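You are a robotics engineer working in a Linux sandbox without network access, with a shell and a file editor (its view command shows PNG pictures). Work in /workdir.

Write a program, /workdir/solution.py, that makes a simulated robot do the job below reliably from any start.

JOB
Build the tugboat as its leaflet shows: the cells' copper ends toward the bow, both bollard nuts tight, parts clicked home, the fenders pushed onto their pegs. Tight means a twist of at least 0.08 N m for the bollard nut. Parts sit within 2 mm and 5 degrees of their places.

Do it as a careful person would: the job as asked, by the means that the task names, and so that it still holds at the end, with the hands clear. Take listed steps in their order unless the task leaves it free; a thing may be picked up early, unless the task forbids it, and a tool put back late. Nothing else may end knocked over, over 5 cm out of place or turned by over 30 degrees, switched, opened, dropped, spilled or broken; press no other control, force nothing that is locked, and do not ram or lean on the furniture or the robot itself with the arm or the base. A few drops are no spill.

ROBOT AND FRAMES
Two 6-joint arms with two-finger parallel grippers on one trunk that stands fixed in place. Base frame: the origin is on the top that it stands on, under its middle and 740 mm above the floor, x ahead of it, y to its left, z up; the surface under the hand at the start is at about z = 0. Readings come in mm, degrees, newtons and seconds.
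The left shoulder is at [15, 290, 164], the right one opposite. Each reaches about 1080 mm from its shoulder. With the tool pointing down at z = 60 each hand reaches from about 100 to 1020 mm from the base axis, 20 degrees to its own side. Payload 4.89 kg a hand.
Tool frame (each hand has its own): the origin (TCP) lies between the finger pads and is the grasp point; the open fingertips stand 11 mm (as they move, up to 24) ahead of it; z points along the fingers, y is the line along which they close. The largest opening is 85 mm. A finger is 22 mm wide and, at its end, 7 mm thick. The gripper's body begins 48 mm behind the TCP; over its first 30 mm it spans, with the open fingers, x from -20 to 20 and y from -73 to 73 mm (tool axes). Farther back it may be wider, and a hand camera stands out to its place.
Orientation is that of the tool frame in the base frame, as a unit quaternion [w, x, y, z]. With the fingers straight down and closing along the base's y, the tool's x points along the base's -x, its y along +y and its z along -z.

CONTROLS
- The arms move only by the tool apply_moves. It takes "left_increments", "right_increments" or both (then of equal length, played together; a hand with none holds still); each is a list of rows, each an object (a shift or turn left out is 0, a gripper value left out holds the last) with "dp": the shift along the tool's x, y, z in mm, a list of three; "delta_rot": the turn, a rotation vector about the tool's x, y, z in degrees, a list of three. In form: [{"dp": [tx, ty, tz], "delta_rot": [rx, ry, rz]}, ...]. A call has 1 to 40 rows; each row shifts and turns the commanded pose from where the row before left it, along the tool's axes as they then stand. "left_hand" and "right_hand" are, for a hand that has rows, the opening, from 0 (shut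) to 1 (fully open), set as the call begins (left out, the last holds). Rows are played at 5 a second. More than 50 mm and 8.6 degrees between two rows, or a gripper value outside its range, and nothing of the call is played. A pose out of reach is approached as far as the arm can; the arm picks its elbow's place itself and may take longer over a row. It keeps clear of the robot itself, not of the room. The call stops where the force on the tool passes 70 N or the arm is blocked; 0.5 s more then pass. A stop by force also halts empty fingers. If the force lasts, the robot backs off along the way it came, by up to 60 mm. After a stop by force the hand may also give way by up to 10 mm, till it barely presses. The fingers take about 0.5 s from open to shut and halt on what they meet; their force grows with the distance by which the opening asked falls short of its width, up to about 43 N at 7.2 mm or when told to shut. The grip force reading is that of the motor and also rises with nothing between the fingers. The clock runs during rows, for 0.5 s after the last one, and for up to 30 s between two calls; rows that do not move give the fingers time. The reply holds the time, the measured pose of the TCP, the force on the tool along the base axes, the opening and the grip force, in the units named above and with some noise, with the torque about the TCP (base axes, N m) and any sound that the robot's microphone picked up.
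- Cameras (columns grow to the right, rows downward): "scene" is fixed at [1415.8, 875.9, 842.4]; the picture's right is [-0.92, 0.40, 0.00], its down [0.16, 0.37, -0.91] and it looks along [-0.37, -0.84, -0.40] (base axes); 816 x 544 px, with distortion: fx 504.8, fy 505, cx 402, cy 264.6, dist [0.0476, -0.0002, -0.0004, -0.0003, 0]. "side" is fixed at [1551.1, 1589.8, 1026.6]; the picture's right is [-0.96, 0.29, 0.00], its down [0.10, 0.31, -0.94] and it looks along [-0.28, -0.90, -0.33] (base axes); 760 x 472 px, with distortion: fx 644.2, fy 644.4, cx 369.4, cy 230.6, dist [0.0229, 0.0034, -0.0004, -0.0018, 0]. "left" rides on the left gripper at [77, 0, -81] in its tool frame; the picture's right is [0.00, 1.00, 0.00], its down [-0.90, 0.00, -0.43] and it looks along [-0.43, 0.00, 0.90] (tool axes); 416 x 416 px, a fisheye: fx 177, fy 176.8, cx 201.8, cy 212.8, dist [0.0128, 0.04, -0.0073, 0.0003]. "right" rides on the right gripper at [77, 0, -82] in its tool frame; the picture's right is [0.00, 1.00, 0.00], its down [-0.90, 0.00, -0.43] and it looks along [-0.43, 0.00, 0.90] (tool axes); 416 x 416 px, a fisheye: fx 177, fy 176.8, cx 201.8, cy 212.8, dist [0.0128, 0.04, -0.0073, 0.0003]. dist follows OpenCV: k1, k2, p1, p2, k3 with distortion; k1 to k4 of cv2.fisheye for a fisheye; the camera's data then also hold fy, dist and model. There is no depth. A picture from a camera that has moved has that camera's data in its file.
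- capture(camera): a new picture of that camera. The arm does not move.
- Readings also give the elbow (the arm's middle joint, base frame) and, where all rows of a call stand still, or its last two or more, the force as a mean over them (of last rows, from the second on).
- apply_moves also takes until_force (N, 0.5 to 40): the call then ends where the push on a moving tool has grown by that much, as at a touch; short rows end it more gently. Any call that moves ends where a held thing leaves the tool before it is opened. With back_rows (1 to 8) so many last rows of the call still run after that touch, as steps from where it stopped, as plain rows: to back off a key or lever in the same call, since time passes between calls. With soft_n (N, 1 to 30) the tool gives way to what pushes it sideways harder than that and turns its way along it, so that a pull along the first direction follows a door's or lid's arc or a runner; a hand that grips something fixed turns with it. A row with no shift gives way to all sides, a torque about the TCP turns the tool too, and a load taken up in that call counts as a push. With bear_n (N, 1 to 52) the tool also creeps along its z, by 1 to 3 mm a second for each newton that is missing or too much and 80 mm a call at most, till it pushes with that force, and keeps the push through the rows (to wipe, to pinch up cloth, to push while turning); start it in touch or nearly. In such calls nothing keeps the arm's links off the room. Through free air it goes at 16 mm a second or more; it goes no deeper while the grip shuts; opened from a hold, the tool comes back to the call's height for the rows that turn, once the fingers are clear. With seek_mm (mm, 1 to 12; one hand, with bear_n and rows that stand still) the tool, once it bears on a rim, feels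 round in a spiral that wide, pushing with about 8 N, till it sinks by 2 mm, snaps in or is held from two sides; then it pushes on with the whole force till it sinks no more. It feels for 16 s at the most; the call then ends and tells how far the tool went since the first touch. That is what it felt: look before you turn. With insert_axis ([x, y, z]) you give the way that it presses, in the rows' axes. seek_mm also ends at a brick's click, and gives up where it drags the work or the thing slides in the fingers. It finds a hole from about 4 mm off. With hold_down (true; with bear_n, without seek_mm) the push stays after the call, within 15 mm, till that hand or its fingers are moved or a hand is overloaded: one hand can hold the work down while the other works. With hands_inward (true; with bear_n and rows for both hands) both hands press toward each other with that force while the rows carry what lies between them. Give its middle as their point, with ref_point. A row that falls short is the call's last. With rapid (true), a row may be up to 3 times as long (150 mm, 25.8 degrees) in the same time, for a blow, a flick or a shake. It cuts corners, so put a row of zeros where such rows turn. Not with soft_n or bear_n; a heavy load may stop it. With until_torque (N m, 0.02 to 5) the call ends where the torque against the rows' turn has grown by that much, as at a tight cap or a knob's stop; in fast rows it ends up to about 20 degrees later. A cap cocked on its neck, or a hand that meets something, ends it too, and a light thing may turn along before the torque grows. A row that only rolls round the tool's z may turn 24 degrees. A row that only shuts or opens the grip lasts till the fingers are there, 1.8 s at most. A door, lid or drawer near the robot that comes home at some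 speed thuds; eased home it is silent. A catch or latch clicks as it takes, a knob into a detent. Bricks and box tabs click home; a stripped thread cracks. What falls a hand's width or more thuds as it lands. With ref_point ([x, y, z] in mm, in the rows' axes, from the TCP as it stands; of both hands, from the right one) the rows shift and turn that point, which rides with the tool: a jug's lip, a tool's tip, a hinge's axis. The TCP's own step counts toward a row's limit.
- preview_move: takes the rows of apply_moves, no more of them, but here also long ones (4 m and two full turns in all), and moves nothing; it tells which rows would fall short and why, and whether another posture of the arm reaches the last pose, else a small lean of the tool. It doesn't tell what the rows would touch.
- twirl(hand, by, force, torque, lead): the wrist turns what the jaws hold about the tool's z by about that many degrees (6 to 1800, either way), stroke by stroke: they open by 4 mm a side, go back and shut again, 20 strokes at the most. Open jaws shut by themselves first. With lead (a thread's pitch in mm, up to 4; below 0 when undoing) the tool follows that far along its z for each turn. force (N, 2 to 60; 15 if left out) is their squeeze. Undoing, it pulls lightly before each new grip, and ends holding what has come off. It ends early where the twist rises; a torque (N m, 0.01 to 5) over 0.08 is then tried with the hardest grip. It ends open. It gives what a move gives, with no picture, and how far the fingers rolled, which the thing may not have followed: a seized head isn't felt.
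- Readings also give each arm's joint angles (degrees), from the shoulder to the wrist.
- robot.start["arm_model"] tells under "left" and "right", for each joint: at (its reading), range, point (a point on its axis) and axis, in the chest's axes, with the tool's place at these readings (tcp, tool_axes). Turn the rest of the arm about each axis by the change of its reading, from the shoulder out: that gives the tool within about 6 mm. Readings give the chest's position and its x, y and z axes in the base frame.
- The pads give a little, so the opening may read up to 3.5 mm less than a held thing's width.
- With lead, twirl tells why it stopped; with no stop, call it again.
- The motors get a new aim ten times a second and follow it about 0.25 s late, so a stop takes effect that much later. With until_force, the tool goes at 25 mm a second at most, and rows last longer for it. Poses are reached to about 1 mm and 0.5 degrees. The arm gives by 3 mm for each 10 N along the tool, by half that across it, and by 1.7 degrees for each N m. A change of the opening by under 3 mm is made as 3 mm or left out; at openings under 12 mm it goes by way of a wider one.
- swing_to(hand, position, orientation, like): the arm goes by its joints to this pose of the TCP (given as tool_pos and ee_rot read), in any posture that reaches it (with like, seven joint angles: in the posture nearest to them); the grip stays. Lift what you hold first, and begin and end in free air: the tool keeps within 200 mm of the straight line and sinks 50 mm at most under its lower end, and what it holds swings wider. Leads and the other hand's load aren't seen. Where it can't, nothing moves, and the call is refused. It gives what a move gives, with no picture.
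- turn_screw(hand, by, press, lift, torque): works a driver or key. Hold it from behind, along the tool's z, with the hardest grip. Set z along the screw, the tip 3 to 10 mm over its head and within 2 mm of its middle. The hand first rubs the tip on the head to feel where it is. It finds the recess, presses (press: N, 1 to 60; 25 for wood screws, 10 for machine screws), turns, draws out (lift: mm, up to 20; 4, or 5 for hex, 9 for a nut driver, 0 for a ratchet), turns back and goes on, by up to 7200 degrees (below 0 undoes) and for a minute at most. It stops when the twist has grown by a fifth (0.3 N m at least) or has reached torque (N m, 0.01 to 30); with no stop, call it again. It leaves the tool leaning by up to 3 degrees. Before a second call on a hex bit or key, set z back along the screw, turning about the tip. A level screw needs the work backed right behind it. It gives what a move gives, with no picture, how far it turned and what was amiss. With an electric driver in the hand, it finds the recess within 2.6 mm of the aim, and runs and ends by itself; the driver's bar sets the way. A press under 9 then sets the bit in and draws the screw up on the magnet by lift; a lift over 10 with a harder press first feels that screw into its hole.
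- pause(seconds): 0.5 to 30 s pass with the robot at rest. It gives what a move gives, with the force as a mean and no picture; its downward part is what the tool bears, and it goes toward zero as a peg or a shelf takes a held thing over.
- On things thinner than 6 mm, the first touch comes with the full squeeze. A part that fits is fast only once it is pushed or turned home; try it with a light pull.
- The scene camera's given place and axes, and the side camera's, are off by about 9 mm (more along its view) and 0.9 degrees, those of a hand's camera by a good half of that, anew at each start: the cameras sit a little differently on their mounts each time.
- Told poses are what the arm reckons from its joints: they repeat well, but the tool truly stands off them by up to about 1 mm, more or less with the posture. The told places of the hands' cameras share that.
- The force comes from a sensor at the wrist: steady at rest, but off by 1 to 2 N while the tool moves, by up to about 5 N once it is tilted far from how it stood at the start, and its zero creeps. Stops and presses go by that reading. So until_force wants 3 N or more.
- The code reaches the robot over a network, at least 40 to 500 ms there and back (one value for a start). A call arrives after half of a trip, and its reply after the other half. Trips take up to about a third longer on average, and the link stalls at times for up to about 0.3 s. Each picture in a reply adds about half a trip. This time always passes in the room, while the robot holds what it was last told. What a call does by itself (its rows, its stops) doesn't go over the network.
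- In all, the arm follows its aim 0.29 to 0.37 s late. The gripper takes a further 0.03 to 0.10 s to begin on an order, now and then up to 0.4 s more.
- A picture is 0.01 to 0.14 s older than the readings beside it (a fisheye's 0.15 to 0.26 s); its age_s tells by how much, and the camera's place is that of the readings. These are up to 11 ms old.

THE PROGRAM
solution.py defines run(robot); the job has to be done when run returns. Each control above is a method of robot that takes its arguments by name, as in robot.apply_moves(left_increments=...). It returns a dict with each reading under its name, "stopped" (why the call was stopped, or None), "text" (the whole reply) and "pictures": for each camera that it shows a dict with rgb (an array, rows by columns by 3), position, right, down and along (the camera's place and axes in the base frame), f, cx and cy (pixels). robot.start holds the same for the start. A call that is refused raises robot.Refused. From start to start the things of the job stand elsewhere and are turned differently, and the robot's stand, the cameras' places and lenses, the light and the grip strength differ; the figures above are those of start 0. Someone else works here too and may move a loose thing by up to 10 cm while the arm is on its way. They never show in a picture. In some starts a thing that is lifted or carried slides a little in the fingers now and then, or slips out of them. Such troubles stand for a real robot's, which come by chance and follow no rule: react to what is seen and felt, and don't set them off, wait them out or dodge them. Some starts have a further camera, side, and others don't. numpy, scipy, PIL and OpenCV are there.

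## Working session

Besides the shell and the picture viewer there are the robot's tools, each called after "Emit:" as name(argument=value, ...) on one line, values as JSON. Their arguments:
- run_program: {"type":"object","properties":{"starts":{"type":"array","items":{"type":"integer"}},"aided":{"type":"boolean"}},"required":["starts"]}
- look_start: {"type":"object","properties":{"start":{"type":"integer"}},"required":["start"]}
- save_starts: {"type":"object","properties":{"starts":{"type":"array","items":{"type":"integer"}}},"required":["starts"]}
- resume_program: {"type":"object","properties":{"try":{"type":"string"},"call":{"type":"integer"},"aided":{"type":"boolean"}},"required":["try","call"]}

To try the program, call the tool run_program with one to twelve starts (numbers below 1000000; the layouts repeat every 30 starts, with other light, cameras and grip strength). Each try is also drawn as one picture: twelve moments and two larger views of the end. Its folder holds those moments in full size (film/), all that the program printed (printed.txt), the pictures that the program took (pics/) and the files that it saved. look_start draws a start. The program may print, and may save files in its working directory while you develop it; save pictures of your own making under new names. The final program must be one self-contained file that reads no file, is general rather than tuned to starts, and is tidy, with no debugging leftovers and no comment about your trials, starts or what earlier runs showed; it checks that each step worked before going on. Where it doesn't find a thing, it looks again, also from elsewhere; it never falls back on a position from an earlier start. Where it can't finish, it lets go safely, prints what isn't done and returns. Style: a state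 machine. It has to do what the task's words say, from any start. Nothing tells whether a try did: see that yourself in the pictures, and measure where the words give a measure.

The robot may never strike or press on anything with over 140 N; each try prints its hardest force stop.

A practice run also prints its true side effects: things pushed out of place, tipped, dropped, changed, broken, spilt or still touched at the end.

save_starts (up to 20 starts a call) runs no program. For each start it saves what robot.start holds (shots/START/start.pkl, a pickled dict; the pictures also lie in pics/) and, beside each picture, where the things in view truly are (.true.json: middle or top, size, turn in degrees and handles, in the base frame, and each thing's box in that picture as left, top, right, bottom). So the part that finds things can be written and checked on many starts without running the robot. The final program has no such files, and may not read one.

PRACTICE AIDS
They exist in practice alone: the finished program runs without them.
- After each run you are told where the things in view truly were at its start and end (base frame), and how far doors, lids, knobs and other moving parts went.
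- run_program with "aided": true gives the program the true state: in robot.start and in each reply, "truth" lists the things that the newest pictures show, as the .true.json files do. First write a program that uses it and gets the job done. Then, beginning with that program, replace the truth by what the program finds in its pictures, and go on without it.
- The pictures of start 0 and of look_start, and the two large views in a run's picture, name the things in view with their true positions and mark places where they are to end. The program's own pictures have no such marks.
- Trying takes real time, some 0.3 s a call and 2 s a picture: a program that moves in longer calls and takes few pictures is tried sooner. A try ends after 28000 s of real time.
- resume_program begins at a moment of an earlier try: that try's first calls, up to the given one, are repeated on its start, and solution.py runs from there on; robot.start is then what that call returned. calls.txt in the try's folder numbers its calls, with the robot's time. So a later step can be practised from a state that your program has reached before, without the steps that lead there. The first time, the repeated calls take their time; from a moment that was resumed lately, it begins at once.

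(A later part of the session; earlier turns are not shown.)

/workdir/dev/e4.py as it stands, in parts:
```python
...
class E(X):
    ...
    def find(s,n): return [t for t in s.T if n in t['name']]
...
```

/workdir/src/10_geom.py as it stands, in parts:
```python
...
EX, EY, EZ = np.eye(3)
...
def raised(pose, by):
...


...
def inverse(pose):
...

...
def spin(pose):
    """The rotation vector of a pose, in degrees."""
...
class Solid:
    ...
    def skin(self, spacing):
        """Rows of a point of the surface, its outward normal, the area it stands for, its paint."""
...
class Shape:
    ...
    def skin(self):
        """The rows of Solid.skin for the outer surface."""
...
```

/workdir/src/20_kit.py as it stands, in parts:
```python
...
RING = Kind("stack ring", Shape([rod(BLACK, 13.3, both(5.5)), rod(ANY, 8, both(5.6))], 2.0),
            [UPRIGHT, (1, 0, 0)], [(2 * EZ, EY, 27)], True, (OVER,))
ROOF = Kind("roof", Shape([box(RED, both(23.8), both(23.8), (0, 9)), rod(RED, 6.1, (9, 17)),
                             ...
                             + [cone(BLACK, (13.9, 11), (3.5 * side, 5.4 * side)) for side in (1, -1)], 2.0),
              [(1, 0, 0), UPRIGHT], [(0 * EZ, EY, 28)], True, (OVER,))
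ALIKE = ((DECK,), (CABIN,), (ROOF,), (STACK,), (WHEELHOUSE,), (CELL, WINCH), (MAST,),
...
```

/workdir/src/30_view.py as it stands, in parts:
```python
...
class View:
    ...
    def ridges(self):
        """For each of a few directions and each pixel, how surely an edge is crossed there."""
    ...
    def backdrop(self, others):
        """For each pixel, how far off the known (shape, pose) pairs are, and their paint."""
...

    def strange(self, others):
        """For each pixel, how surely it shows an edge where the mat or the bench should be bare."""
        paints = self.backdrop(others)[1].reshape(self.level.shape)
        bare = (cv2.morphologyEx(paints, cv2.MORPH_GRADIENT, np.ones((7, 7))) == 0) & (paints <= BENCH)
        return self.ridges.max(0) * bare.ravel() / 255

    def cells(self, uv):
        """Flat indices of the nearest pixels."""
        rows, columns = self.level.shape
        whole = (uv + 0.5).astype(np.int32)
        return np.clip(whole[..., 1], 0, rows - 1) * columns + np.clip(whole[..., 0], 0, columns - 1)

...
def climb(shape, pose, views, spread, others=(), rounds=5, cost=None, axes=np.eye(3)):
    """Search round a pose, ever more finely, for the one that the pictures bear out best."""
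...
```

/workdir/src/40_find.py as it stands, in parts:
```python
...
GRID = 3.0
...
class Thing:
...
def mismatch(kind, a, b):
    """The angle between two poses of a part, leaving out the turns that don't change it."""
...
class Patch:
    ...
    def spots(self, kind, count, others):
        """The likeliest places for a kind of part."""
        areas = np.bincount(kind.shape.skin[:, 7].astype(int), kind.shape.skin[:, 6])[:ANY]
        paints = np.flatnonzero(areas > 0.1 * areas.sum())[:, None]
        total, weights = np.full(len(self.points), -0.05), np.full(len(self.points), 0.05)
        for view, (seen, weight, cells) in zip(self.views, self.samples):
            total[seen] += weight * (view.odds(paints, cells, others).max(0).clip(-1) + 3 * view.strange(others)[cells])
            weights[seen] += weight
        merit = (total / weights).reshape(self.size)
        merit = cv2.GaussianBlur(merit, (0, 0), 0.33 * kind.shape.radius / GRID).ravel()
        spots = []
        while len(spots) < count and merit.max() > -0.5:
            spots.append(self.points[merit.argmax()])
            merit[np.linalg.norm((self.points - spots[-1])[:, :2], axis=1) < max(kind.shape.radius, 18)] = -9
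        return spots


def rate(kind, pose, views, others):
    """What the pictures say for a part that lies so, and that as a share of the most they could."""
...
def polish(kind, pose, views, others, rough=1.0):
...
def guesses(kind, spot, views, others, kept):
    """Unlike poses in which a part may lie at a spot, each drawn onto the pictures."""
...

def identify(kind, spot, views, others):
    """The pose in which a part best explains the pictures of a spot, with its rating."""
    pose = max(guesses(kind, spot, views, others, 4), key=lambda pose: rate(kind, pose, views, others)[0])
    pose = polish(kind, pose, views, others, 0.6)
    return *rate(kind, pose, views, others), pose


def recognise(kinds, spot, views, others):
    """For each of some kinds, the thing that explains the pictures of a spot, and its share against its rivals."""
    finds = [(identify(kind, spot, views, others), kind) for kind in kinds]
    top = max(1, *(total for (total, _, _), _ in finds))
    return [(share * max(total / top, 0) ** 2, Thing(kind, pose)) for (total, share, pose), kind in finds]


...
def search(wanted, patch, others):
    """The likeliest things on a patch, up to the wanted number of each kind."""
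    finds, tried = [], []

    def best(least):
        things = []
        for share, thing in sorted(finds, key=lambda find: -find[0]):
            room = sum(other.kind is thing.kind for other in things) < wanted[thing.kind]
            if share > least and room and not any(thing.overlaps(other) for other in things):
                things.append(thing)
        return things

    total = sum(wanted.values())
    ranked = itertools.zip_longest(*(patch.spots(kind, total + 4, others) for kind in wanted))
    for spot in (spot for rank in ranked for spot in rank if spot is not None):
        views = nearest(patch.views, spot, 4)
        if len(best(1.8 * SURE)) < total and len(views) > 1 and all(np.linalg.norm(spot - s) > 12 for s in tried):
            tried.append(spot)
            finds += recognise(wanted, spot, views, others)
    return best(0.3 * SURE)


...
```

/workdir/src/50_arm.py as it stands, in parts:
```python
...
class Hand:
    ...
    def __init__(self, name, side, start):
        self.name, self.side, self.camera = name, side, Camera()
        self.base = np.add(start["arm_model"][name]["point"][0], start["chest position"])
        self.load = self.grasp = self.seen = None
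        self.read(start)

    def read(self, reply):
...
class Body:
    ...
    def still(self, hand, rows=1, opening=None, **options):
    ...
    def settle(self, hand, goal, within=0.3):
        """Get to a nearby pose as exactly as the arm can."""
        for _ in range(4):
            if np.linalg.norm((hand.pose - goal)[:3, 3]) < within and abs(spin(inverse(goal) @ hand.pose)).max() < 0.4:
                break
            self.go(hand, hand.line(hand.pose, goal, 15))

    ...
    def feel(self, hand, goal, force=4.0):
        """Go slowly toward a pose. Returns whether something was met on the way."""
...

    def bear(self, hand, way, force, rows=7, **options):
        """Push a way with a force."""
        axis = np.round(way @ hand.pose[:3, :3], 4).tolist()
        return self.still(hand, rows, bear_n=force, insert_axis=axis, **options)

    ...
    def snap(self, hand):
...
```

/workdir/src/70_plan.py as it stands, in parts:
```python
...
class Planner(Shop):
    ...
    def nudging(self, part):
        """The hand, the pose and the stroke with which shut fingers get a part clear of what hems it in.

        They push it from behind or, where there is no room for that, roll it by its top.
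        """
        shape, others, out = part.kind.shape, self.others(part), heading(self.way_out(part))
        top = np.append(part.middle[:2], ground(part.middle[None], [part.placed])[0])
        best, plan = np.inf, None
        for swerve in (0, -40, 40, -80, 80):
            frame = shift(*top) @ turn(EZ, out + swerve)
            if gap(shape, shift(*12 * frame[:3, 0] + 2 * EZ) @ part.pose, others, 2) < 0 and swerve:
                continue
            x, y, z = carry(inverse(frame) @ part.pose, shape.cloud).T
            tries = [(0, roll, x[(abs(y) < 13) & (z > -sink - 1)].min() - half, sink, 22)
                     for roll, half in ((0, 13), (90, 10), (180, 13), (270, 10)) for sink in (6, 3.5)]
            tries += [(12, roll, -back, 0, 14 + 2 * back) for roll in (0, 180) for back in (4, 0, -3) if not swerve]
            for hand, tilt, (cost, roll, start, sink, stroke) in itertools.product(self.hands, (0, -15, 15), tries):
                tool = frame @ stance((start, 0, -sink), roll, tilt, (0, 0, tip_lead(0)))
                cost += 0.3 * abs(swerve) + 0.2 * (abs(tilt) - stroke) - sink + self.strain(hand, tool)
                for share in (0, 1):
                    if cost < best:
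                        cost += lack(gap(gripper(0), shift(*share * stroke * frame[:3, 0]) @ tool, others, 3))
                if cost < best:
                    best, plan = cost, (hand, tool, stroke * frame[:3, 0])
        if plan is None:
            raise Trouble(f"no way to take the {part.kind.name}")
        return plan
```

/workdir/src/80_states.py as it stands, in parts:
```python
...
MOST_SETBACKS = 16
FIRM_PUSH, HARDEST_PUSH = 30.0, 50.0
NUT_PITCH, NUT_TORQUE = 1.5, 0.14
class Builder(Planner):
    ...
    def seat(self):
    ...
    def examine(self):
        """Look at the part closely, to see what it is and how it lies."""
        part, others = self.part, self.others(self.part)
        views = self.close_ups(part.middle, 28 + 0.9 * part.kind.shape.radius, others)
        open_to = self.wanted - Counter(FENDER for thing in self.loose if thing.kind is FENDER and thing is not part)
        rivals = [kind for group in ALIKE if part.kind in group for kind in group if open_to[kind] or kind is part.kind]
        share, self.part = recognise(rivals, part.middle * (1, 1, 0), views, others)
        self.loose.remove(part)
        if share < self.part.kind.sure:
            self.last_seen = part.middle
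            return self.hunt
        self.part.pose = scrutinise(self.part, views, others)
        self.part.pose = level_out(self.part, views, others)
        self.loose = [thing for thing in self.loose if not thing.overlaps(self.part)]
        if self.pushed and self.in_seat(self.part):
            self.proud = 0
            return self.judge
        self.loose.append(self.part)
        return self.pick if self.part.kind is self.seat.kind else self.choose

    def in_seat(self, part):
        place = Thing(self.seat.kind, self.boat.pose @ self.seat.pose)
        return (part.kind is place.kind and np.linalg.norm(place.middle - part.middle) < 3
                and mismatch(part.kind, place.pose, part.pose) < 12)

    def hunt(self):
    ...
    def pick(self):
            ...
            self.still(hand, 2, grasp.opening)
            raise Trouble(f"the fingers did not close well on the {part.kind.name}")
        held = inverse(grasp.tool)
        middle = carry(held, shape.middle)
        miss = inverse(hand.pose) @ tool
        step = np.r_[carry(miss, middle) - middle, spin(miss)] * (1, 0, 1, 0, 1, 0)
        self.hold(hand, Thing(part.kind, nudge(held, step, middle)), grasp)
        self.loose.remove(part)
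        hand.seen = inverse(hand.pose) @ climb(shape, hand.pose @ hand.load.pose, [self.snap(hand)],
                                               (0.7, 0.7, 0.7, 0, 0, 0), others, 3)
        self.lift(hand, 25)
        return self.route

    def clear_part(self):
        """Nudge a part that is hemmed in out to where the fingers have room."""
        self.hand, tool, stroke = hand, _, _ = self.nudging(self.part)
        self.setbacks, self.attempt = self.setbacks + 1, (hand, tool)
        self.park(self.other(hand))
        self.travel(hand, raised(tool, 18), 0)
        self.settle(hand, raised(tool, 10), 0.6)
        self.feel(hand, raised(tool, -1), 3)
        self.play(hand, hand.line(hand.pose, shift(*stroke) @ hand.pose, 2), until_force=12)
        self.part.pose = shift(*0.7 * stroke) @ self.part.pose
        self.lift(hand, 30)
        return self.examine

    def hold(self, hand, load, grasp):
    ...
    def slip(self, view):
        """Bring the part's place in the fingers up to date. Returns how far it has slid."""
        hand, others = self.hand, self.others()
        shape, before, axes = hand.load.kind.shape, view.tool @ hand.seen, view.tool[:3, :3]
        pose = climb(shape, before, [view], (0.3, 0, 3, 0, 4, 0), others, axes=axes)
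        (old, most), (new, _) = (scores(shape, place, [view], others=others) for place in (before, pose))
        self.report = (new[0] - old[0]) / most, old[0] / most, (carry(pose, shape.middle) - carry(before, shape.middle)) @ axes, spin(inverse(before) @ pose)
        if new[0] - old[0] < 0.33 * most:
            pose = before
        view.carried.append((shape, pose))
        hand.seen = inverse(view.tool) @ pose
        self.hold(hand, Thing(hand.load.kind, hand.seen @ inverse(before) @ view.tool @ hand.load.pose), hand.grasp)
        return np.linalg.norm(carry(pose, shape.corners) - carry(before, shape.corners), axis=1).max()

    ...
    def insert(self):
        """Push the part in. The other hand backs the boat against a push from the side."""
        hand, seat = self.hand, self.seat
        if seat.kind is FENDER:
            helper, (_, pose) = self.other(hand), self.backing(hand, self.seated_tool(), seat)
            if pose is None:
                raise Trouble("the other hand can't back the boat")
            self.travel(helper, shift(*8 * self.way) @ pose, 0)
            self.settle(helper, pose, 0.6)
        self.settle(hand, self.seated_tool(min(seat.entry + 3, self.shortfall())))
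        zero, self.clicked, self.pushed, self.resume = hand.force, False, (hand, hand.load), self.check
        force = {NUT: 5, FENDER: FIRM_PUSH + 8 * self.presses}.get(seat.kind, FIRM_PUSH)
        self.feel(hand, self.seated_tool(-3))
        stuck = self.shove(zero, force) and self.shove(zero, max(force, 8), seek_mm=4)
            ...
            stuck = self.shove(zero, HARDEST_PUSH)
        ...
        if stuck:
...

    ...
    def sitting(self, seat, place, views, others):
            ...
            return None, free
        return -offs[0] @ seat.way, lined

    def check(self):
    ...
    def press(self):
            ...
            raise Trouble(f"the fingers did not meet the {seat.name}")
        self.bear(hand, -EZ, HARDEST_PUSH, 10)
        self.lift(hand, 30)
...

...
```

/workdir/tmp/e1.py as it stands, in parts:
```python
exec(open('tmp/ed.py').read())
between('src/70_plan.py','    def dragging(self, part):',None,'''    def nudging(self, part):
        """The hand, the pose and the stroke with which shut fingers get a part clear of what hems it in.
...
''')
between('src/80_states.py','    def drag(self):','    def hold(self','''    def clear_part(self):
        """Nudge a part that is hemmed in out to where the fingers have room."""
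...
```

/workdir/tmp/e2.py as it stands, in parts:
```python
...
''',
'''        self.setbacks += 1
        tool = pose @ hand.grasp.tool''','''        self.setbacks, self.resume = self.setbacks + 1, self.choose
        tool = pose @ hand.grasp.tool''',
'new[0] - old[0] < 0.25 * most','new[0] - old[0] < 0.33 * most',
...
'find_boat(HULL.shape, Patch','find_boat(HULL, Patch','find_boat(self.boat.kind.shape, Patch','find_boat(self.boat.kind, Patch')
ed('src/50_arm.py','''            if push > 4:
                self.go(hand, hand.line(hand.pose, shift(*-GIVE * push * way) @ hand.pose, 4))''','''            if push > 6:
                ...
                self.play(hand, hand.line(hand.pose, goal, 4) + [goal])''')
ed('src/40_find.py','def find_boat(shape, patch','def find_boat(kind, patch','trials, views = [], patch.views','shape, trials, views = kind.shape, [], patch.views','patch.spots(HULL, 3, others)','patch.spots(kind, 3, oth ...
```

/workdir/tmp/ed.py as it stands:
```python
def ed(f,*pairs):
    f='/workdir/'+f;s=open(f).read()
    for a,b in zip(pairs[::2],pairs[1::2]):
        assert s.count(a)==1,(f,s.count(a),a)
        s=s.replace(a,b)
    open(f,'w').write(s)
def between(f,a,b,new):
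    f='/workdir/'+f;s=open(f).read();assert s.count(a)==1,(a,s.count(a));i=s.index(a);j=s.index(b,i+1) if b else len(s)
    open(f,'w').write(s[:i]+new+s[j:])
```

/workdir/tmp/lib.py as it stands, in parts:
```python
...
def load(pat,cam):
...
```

View /workdir/tmp/a.png

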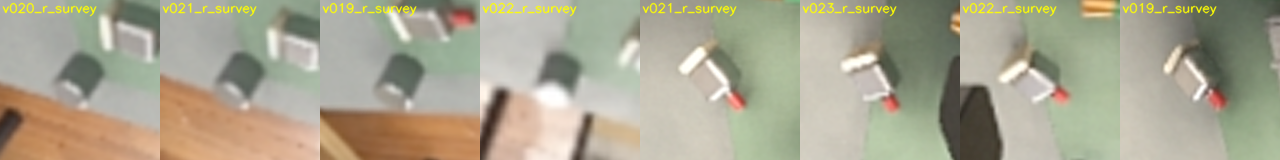

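```bash
cd /workdir && export OMP_NUM_THREADS=1 OPENBLAS_NUM_THREADS=1; cat > tmp/p1.py <<'E'
exec(open('tmp/ed.py').read())
between('src/30_view.py','    def strange(','    def cells(','''    def bare(self, others):
        """Which pixels should show nothing but plain mat or bench."""
        paints = self.backdrop(others)[1].reshape(self.level.shape)
        return ((cv2.morphologyEx(paints, cv2.MORPH_GRADIENT, np.ones((7, 7))) == 0) & (paints <= BENCH)).ravel()

''')
between('src/40_find.py','        """The likeliest places for a kind of part."""','        spots = []','''        """The likeliest places for a kind of part: where its colours show, or edges on what should be bare."""
        areas = np.bincount(kind.shape.skin[:, 7].astype(int), kind.shape.skin[:, 6])[:ANY]
        paints = np.flatnonzero(areas > 0.1 * areas.sum())[:, None]
        sums = np.tile([-0.05, 0.05, 0, 0.05], (len(self.points), 1))
        for view, (seen, weight, cells) in zip(self.views, self.samples):
            odds, bare = view.odds(paints, cells, others).max(0).clip(-1), weight * view.bare(others)[cells]
            sums[seen] += np.column_stack([weight * odds, weight, bare * view.ridges[:, cells].max(0) / 255, bare])
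        sums[:, 0] /= sums[:, 1]
        sums = cv2.GaussianBlur(sums.reshape(*self.size, 4), (0, 0), 0.33 * kind.shape.radius / GRID).reshape(-1, 4)
        merit = sums[:, 0] + 2.5 * sums[:, 2] / sums[:, 3]
''')
ed('src/40_find.py','patch.spots(kind, total + 4, others)','patch.spots(kind, 2 * total + 4, others)')
E
python tmp/p1.py; pkill -f tmp/bench.py; (timeout 2400 python tmp/bench.py 025_start{44,40,42,46,48,50,52,53} 021_start{0,1,13,21} 013_start11 > tmp/o1.txt 2>&1 &  timeout 2400 python tmp/bench.py 022_start{32,45,33,34,38,41,47,49} 021_start{5,6,7,9} 015_start{17,26} > tmp/o2.txt 2>&1 & ) ; sleep 240; cat tmp/o1.txt tmp/o2.txt
```

```text
025_start44 19 69s miss [] odd [] low ['slug0.26']
025_start40 19 70s miss [] odd [] low []
025_start42 19 58s miss [] odd [] low []
022_start32 19 63s miss [] odd [] low []
022_start45 19 76s miss [('deck', (560.0, -60.0, 26.0))] odd [('deck', [560.0, -86.0, 26.0])] low ['slug0.34', 'moto0.19']
022_start33 19 59s miss [] odd [] low []
```

```bash
cd /workdir && free -m; tail -qn1 runs/025_start*/printed.txt | cut -c1-200; df -h /workdir | tail -1; du -sh runs; for s in 40 42 48 53; do grep -o "^  [a-z_]*>[a-zA-Z_]* v[0-9]* cpu[0-9]*" runs/025_start$s/trace.txt | awk '{split($1,a,">"); c[a[1]]+=substr($3,4)} END{t=0; for(k in c){t+=c[k]; if(c[k]>10) printf "%s %d ", k, c[k]}; print "total", t}'; done
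```

```text
               total        used        free      shared  buff/cache   available
Mem:            3984         920        2688          13         643        3064
Swap:              0           0           0
troubles {'0examine': 1, '12align': 1} MB 483
troubles {'1pick': 1} MB 442
troubles {} MB 337
troubles {'5pick': 1, '7insert': 2, '7align': 13} MB 385
troubles {'16insert': 1} MB 431
troubles {'17align': 1} MB 414
troubles {'1pick': 1, '15insert': 1, '15check': 16} MB 380
troubles {'18insert': 1} MB 443
/dev/vda        252G   11G   71G  13% /
8.8G	runs
align 40 survey 53 check 37 examine 69 pick 102 total 334
align 45 survey 44 check 38 examine 65 pick 76 total 298
align 43 survey 46 check 38 examine 73 pick 112 total 344
align 45 survey 93 check 35 examine 83 pick 101 total 394
```

```bash
cd /workdir && export OMP_NUM_THREADS=1 OPENBLAS_NUM_THREADS=1; cat tmp/o1.txt tmp/o2.txt | cut -c1-170; cat > tmp/p1.py <<'E'
exec(open('tmp/ed.py').read())
S='src/80_states.py'
ed('src/50_arm.py','self.load = self.grasp = self.seen = None','self.load = self.grasp = None')
ed(S,'''        hand.seen = inverse(hand.pose) @ climb(shape, hand.pose @ hand.load.pose, [self.snap(hand)],
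                                               (0.7, 0.7, 0.7, 0, 0, 0), others, 3)
''','',
'view.tool @ hand.seen, view.tool','view.tool @ hand.load.pose, view.tool',
'''        hand.seen = inverse(view.tool) @ pose
        self.hold(hand, Thing(hand.load.kind, hand.seen @ inverse(before) @ view.tool @ hand.load.pose), hand.grasp)
''','''        self.hold(hand, Thing(hand.load.kind, inverse(view.tool) @ pose), hand.grasp)
''',
'FIRM_PUSH, HARDEST_PUSH = 30.0, 50.0','LIGHT_PUSH, FIRM_PUSH, HARDEST_PUSH = 15.0, 30.0, 50.0',
'FENDER: FIRM_PUSH + 8 * self.presses}','FENDER: LIGHT_PUSH + 10 * self.presses}',
'''        share, self.part = recognise(rivals, part.middle * (1, 1, 0), views, others)
''','''        share, self.part = max(recognise(rivals, part.middle * (1, 1, 0), views, others, part), key=lambda find: find[0])
''',
'''        return (part.kind is place.kind and np.linalg.norm(place.middle - part.middle) < 3
                and mismatch(part.kind, place.pose, part.pose) < 12)
''','''        askew = np.radians(mismatch(part.kind, place.pose, part.pose)) * part.kind.shape.radius
        return part.kind is place.kind and np.hypot(np.linalg.norm(place.middle - part.middle), askew) < 3.5
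''',
'''        self.setbacks, self.attempt = self.setbacks + 1, (hand, tool)
''','''        self.setbacks += 1
        self.shunned.append((hand, tool))
''',
'''        self.feel(hand, raised(tool, -1), 3)
''','''        self.feel(hand, tool, 3)
''',
'''        self.loose.append(self.part)
        return self.examine

    def regrip''','''        self.loose.append(self.part)
        return self.examine if self.proud is None else self.pick

    def regrip''',
'''        return -offs[0] @ seat.way, lined
''','''        return -offs[0] @ seat.way, free if shares[1] > shares[0] + 0.02 else lined
''')
ed('src/50_arm.py','def bear(self, hand, way, force, rows=7, **options):','def bear(self, hand, way, force, **options):',
'return self.still(hand, rows, bear_n=force','return self.still(hand, 12, bear_n=force',
'abs(spin(inverse(goal) @ hand.pose)).max() < 0.4:','abs(spin(inverse(goal) @ hand.pose)).max() < 0.7 * within:')
ed(S,'self.bear(hand, -EZ, HARDEST_PUSH, 10)','self.bear(hand, -EZ, HARDEST_PUSH)')
ed('src/70_plan.py','''(0, roll, x[(abs(y) < 13) & (z > -sink - 1)].min() - half, sink, 22)''','''(-sink, roll, x[(abs(y) < 13) & (z > -sink - 1)].min() - half, sink, 22)''',
'''(12, roll, -back, 0, 14 + 2 * back)''','''(12, roll, -back, 4, 14 + 2 * back)''',
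''' - stroke) - sink + self''',''' - stroke) + self''')
ed('src/20_kit.py','[(2 * EZ, EY, 27)], True','[(2 * EZ, EY, 27), (0 * EZ, EZ, 11)], True','[(0 * EZ, EY, 28)], True','[(0 * EZ, EY, 28), (0 * EZ, EZ, 11)], True')
F='src/40_find.py'
ed(F,'''def identify(kind, spot, views, others):
    """The pose in which a part best explains the pictures of a spot, with its rating."""
    pose = max(guesses(kind, spot, views, others, 4), key=lambda pose: rate(kind, pose, views, others)[0])
''','''def identify(kind, spot, views, others, expected):
    """The pose in which a part best explains the pictures of a spot, with its rating."""
    poses = guesses(kind, spot, views, others, 4)
    poses += [polish(kind, thing.pose, views, others) for thing in expected if thing.kind is kind]
    pose = max(poses, key=lambda pose: rate(kind, pose, views, others)[0])
''','def recognise(kinds, spot, views, others):','def recognise(kinds, spot, views, others, *expected):','identify(kind, spot, views, others), kind','identify(kind, spot, views, others, expected), kind')
E
python tmp/p1.py; grep -n "self.attempt" src/*.py; grep -n "settle(" src/*.py
```

```text
025_start44 19 69s miss [] odd [] low ['slug0.26']
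025_start40 19 70s miss [] odd [] low []
025_start42 19 58s miss [] odd [] low []
025_start46 19 64s miss [] odd [] low []
022_start32 19 63s miss [] odd [] low []
022_start45 19 76s miss [('deck', (560.0, -60.0, 26.0))] odd [('deck', [560.0, -86.0, 26.0])] low ['slug0.34', 'moto0.19']
022_start33 19 59s miss [] odd [] low []
022_start34 19 71s miss [] odd [] low []
src/80_states.py:18:        self.hand = self.part = self.fitted = self.pushed = self.doubted = self.attempt = None
src/80_states.py:269:        self.attempt = hand, tool
src/80_states.py:528:        self.shunned += [self.attempt] if self.attempt else []
src/80_states.py:529:        self.attempt = None
src/50_arm.py:152:    def settle(self, hand, goal, within=0.3):
src/80_states.py:284:        self.settle(hand, shift(*way * (above - 5) / way[2]) @ tool, 0.6)
src/80_states.py:287:        self.settle(hand, tool, 0.6)
src/80_states.py:308:        self.settle(hand, raised(tool, 10), 0.6)
src/80_states.py:388:            self.settle(helper, pose, 0.6)
src/80_states.py:389:        self.settle(hand, self.seated_tool(min(seat.entry + 3, self.shortfall())))
src/80_states.py:424:            self.settle(hand, grip)
src/80_states.py:487:        self.settle(hand, self.seated_tool(self.proud))
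```

```bash
cd /workdir; ps aux --sort=-%cpu | head -8; free -m; cat mk.sh; wc -l src/*; ls runs | tail -20; cat dev/hook.py
```

```text
USER       PID %CPU %MEM    VSZ   RSS TTY      STAT START   TIME COMMAND
root      9047  0.4  0.0      0     0 ?        I    01:50   0:47 [kdamond.0]
root         1  0.4  0.3  67228 14388 ?        S<Ll Dec29   3:24 /process_api --firecracker-init --addr 0.0.0.0:2024 --max-ws-buffer-size 32768 --block-local-connections --log-vsock-port 5002 --control-vsock-port 5001 --listen-vsock-port 2024 --tcp-readiness-only --auth-required
root     10621  0.0  0.0      0     0 ?        I    04:20   0:00 [kworker/1:2-virtio_vsock]
root     10492  0.0  0.0      0     0 ?        I    04:10   0:00 [kworker/0:0-mm_percpu_wq]
root        15  0.0  0.0      0     0 ?        I    Dec29   0:04 [rcu_preempt]
               total        used        free      shared  buff/cache   available
Mem:            3984         340        3679          13         176        3644
Swap:              0           0           0
#!/bin/bash
cd /workdir; cat src/*.py "$@" > solution.py; python -m pyflakes solution.py 2>/dev/null; python -c "import ast;ast.parse(open('solution.py').read())"
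    19 src/00_head.py
   208 src/10_geom.py
   217 src/20_kit.py
   390 src/30_view.py
   280 src/40_find.py
   185 src/50_arm.py
   120 src/60_shop.py
   275 src/70_plan.py
   578 src/80_states.py
  2272 total
022_start32
022_start33
022_start34
022_start38
022_start41
022_start45
022_start47
022_start49
023_start33
023_start34
024_start33
024_start34
025_start40
025_start42
025_start44
025_start46
025_start48
025_start50
025_start52
025_start53

import pickle, time, inspect, os, sys
np.set_printoptions(suppress=True, precision=1, linewidth=200)
_n = [0]; _calls = [0]; _B = [None]; _state = ['']; _truth = {}
KN = {k.name: k for k in [k for g in ALIKE for k in g] + [WORKMAT, BENCHTOP, LEAFLET]}
_tr = open('trace.txt', 'w', buffering=1)
_tally = Counter()
def log(*a): print(*a, file=_tr)
Builder.done = property(lambda self: SEATS.index(self.todo[0]) if self.todo else len(SEATS))
def _dump(self):
    return dict(boat=self.boat and self.boat.pose, fix={k.name: t.pose for k, t in self.fixtures.items()}, loose=[(t.kind.name, t.pose) for t in self.loose], done=self.done, order=[s.name for s in SEATS], fitted=self.fitted,
                cams={h.name: (h.camera.mount, h.camera.cast) for h in self.hands}, surveys=self.surveys, home=self.leaflet_home)
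def _s(self, hand):
    r = self.robot.capture(camera=hand.name); p = r["pictures"][hand.name]; _calls[0] += 1
    q = dict(p); q['tool'] = (hand.pose[:3, 3], hand.pose[:3, :3]); q['width'] = hand.opening; q['truth'] = r.get('truth')
    if q['truth']: _truth['now'] = q['truth']
    q['state'] = dict(_dump(self), mount=hand.camera.mount, cast=hand.camera.cast, load=hand.load and (hand.load.kind.name, hand.load.pose))
    pickle.dump(q, open(f'v{_n[0]:03d}_{hand.name[0]}_{_state[0]}.pkl', 'wb')); _n[0] += 1
    v = View(p, hand.camera, hand.pose, hand.opening); v.truth = q['truth']; return v
Body.snap = _s
_note = Body.note
def _nt(self, r):
    _calls[0] += 1
    x = [k + ' ' + str(v) for k, v in r.items() if 'leant' in k]
    if x: log('   LEANT', x, r['clock'], r['left_tool_pos'], r['right_tool_pos']); _tally['LEANT'] += 1
    self.clock = r['clock']
    try: return _note(self, r)
    finally:
        fs = [f for f in inspect.stack(0)[1:5] if f.function in ('feel', 'bear', 'twirl', 'ease')]
        extra = {k: v for k, v in r.items() if not k.startswith(('left', 'right', 'chest', 'text', 'clock', 'stopped', 'pictures', 'truth', 'hardest', 'stops so'))}
        if fs or r['stopped'] or extra:
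            f = fs[-1] if fs else None; h = f.frame.f_locals['hand'] if f else self.hand or self.left
            what = (f.function + str(f.frame.f_locals.get('force', '')) + ('seek' if 'seek_mm' in f.frame.f_locals.get('options', {}) else '')) if f else 'go'
            e = ''
            if _state[0] in ('insert', 'start_nut', 'tighten') and h is self.hand and h.grasp: e = f'err {(h.pose - self.seated_tool())[:3, 3] @ self.boat.pose[:3, :3]}'
            else: e = f'at {h.pose[:3, 3]}'
            log(f"    {what} {h.name[0]} {e} F{h.force} w{h.opening}", (r['stopped'] or '')[:150].replace('the force on the tool changed by as much as was asked; the commanded pose now lies on the row', 'TOUCH|').split('|')[0].replace('stopped in row', 'row'), extra or '')
Body.note = _nt
_still = Body.still
def _st(self, hand, rows=1, opening=None, **o):
    try: return _still(self, hand, rows, opening, **o)
    finally:
        if opening is not None and _state[0] == 'pick': log(f'    grip {opening} -> w{hand.opening} at {hand.pose[:3, 3]} F{hand.force}')
Body.still = _st
def _true(kind, at):
    c = [t for t in _truth.get('now', []) if t['name'].endswith(kind.name)]
    return min(c, key=lambda t: np.linalg.norm(t['centre'] - at)) if c else None
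def _wrap(name, f):
    def g(self):
        _state[0] = name; t0 = time.process_time(); v0 = _n[0]; done = self.done
        if name == 'choose': pickle.dump(dict(_dump(self), model=self.model), open(f'c{_calls[0]:04d}_{self.done}.st', 'wb'))
        try: nxt = f(self)
        except Exception as e:
            log(f'  {name} TROUBLE {e!r} t{getattr(self, "clock", 0):.0f} v{v0}'); _tally[f'{done}{name}'] += 1; raise
        info = ''
        if name == 'tick_off': return nxt
        if name == 'choose':
            if self.done < len(SEATS): log(f'== {self.done} {self.seat.name} call {_calls[0]} t{getattr(self, "clock", 0):.0f}')
            return nxt
        if name in ('examine', 'hunt') and self.part:
            t = _true(self.part.kind, self.part.middle)
            info = f'{self.part.kind.name} {self.part.middle} up {self.part.pose[2, :3].round(2).tolist()}' + (f" dtrue {t['centre'] - self.part.middle} tilt {t['tilt']}" if t else '')
        if name in ('pick', 'align') and self.hand.load:
            h = self.hand; m = h.load.middle; t = _true(h.load.kind, carry(h.pose, m))
            info = f'{h.name[0]} tilt {slant(h.pose):.0f} yaw {heading(-h.pose[:2, 0]):.0f} load {m} ry {spin(h.load.pose).round(0)}'
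            if name == 'align': info = info.split(' ry')[0] + ' slip %.2f/%.2f %s %s' % self.report + f' boat {self.boat.pose[:2, 3]} {heading(self.boat.pose[:2, 0]):.1f}' + (f" dtrue {(t['centre'] - carry(h.pose, m)) @ h.pose[:3, :3]}" if t else '')
        if name in ('make_room', 'put_leaflet_back', 'calibrate'): L = self.fixtures[LEAFLET].pose; info = f'leaflet {L[:2, 3]} {spin(L)[2]:.1f}'
        if name == 'check':
            s = SEATS[done]; t = _true(s.kind, (self.boat.pose @ s.pose)[:3, 3]); o, a, r = self.report
            info = f'off {o[0]} {r[0]:.2f} free {o[1]} ang {a:.0f} {r[1]:.2f} boat {self.boat.pose[:2, 3]} {heading(self.boat.pose[:2, 0]):.1f}' + (f" true {carry(inverse(self.boat.pose), t['centre']) - carry(s.pose, s.kind.shape.middle)}" if t else '')
        if name not in ('route', 'judge'): log(f'  {name}>{nxt and nxt.__name__} v{v0} cpu{time.process_time() - t0:.0f} {info}')
        return nxt
    g.__name__ = name
    return g
for _k, _f in list(vars(Builder).items()):
    if inspect.isfunction(_f) and list(inspect.signature(_f).parameters) == ['self'] and _k not in ('shortfall', 'note_fixtures', 'slide_needed'): setattr(Builder, _k, _wrap(_k, _f))
_init = Builder.__init__
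def _i(self, robot):
    st = None
    if os.path.exists('/workdir/dev/resume.txt') and robot.start['clock'] > 5:
        f = open('/workdir/dev/resume.txt').read().strip(); st = pickle.load(open(f, 'rb')); robot.start['arm_model'] = st['model']
        _calls[0] = int(os.path.basename(f)[1:5])
    _init(self, robot); self.model = robot.start['arm_model']
    if st:
        self.todo, self.surveys = SEATS[st['done']:], st['surveys']; self.boat = Thing(boat_with(SEATS[:self.done]), st['boat'])
        self.fixtures = {KN[k]: Thing(KN[k], x) for k, x in st['fix'].items()}; self.loose = [Thing(KN[k], x) for k, x in st['loose']]
        for h in self.hands: h.camera.mount, h.camera.cast = st['cams'][h.name]
        self.leaflet_home = st.get('home')
        self.wake = self.resume = self.choose
Builder.__init__ = _i
_run = run
def run(robot):
    _run(robot); import resource; print('troubles', dict(_tally), 'MB', resource.getrusage(resource.RUSAGE_SELF).ru_maxrss // 1024)
```

```bash
cd /workdir; cat tmp/o1.txt | tail -40; echo; cat tmp/o2.txt | tail -40
```

```text
025_start44 19 69s miss [] odd [] low ['slug0.26']
025_start40 19 70s miss [] odd [] low []
025_start42 19 58s miss [] odd [] low []
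025_start46 19 64s miss [] odd [] low []
025_start48 19 67s miss [] odd [] low ['moto0.35']
025_start50 19 29s miss [] odd [] low []
025_start52 19 32s miss [] odd [] low []
025_start53 19 60s miss [] odd [] low []
021_start0 19 60s miss [] odd [] low []
021_start1 19 72s miss [] odd [] low []
021_start13 19 66s miss [] odd [] low []
021_start21 19 56s miss [] odd [] low ['slug0.35']
013_start11 19 60s miss [] odd [] low []

022_start32 19 63s miss [] odd [] low []
022_start45 19 76s miss [('deck', (560.0, -60.0, 26.0))] odd [('deck', [560.0, -86.0, 26.0])] low ['slug0.34', 'moto0.19']
022_start33 19 59s miss [] odd [] low []
022_start34 19 71s miss [] odd [] low []
022_start38 19 36s miss [('deck', (610.0, -110.0, 26.0))] odd [('deck', [609.0, -132.0, 27.0])] low []
022_start41 19 62s miss [] odd [] low ['moto0.25']
022_start47 19 34s miss [] odd [] low []
022_start49 19 68s miss [] odd [] low []
021_start5 19 32s miss [] odd [] low []
021_start6 19 64s miss [] odd [] low ['moto0.35']
021_start7 19 59s miss [] odd [] low ['moto0.25']
021_start9 19 60s miss [] odd [] low []
015_start17 19 28s miss [] odd [] low []
015_start26 19 55s miss [] odd [] low ['moto0.35']
```

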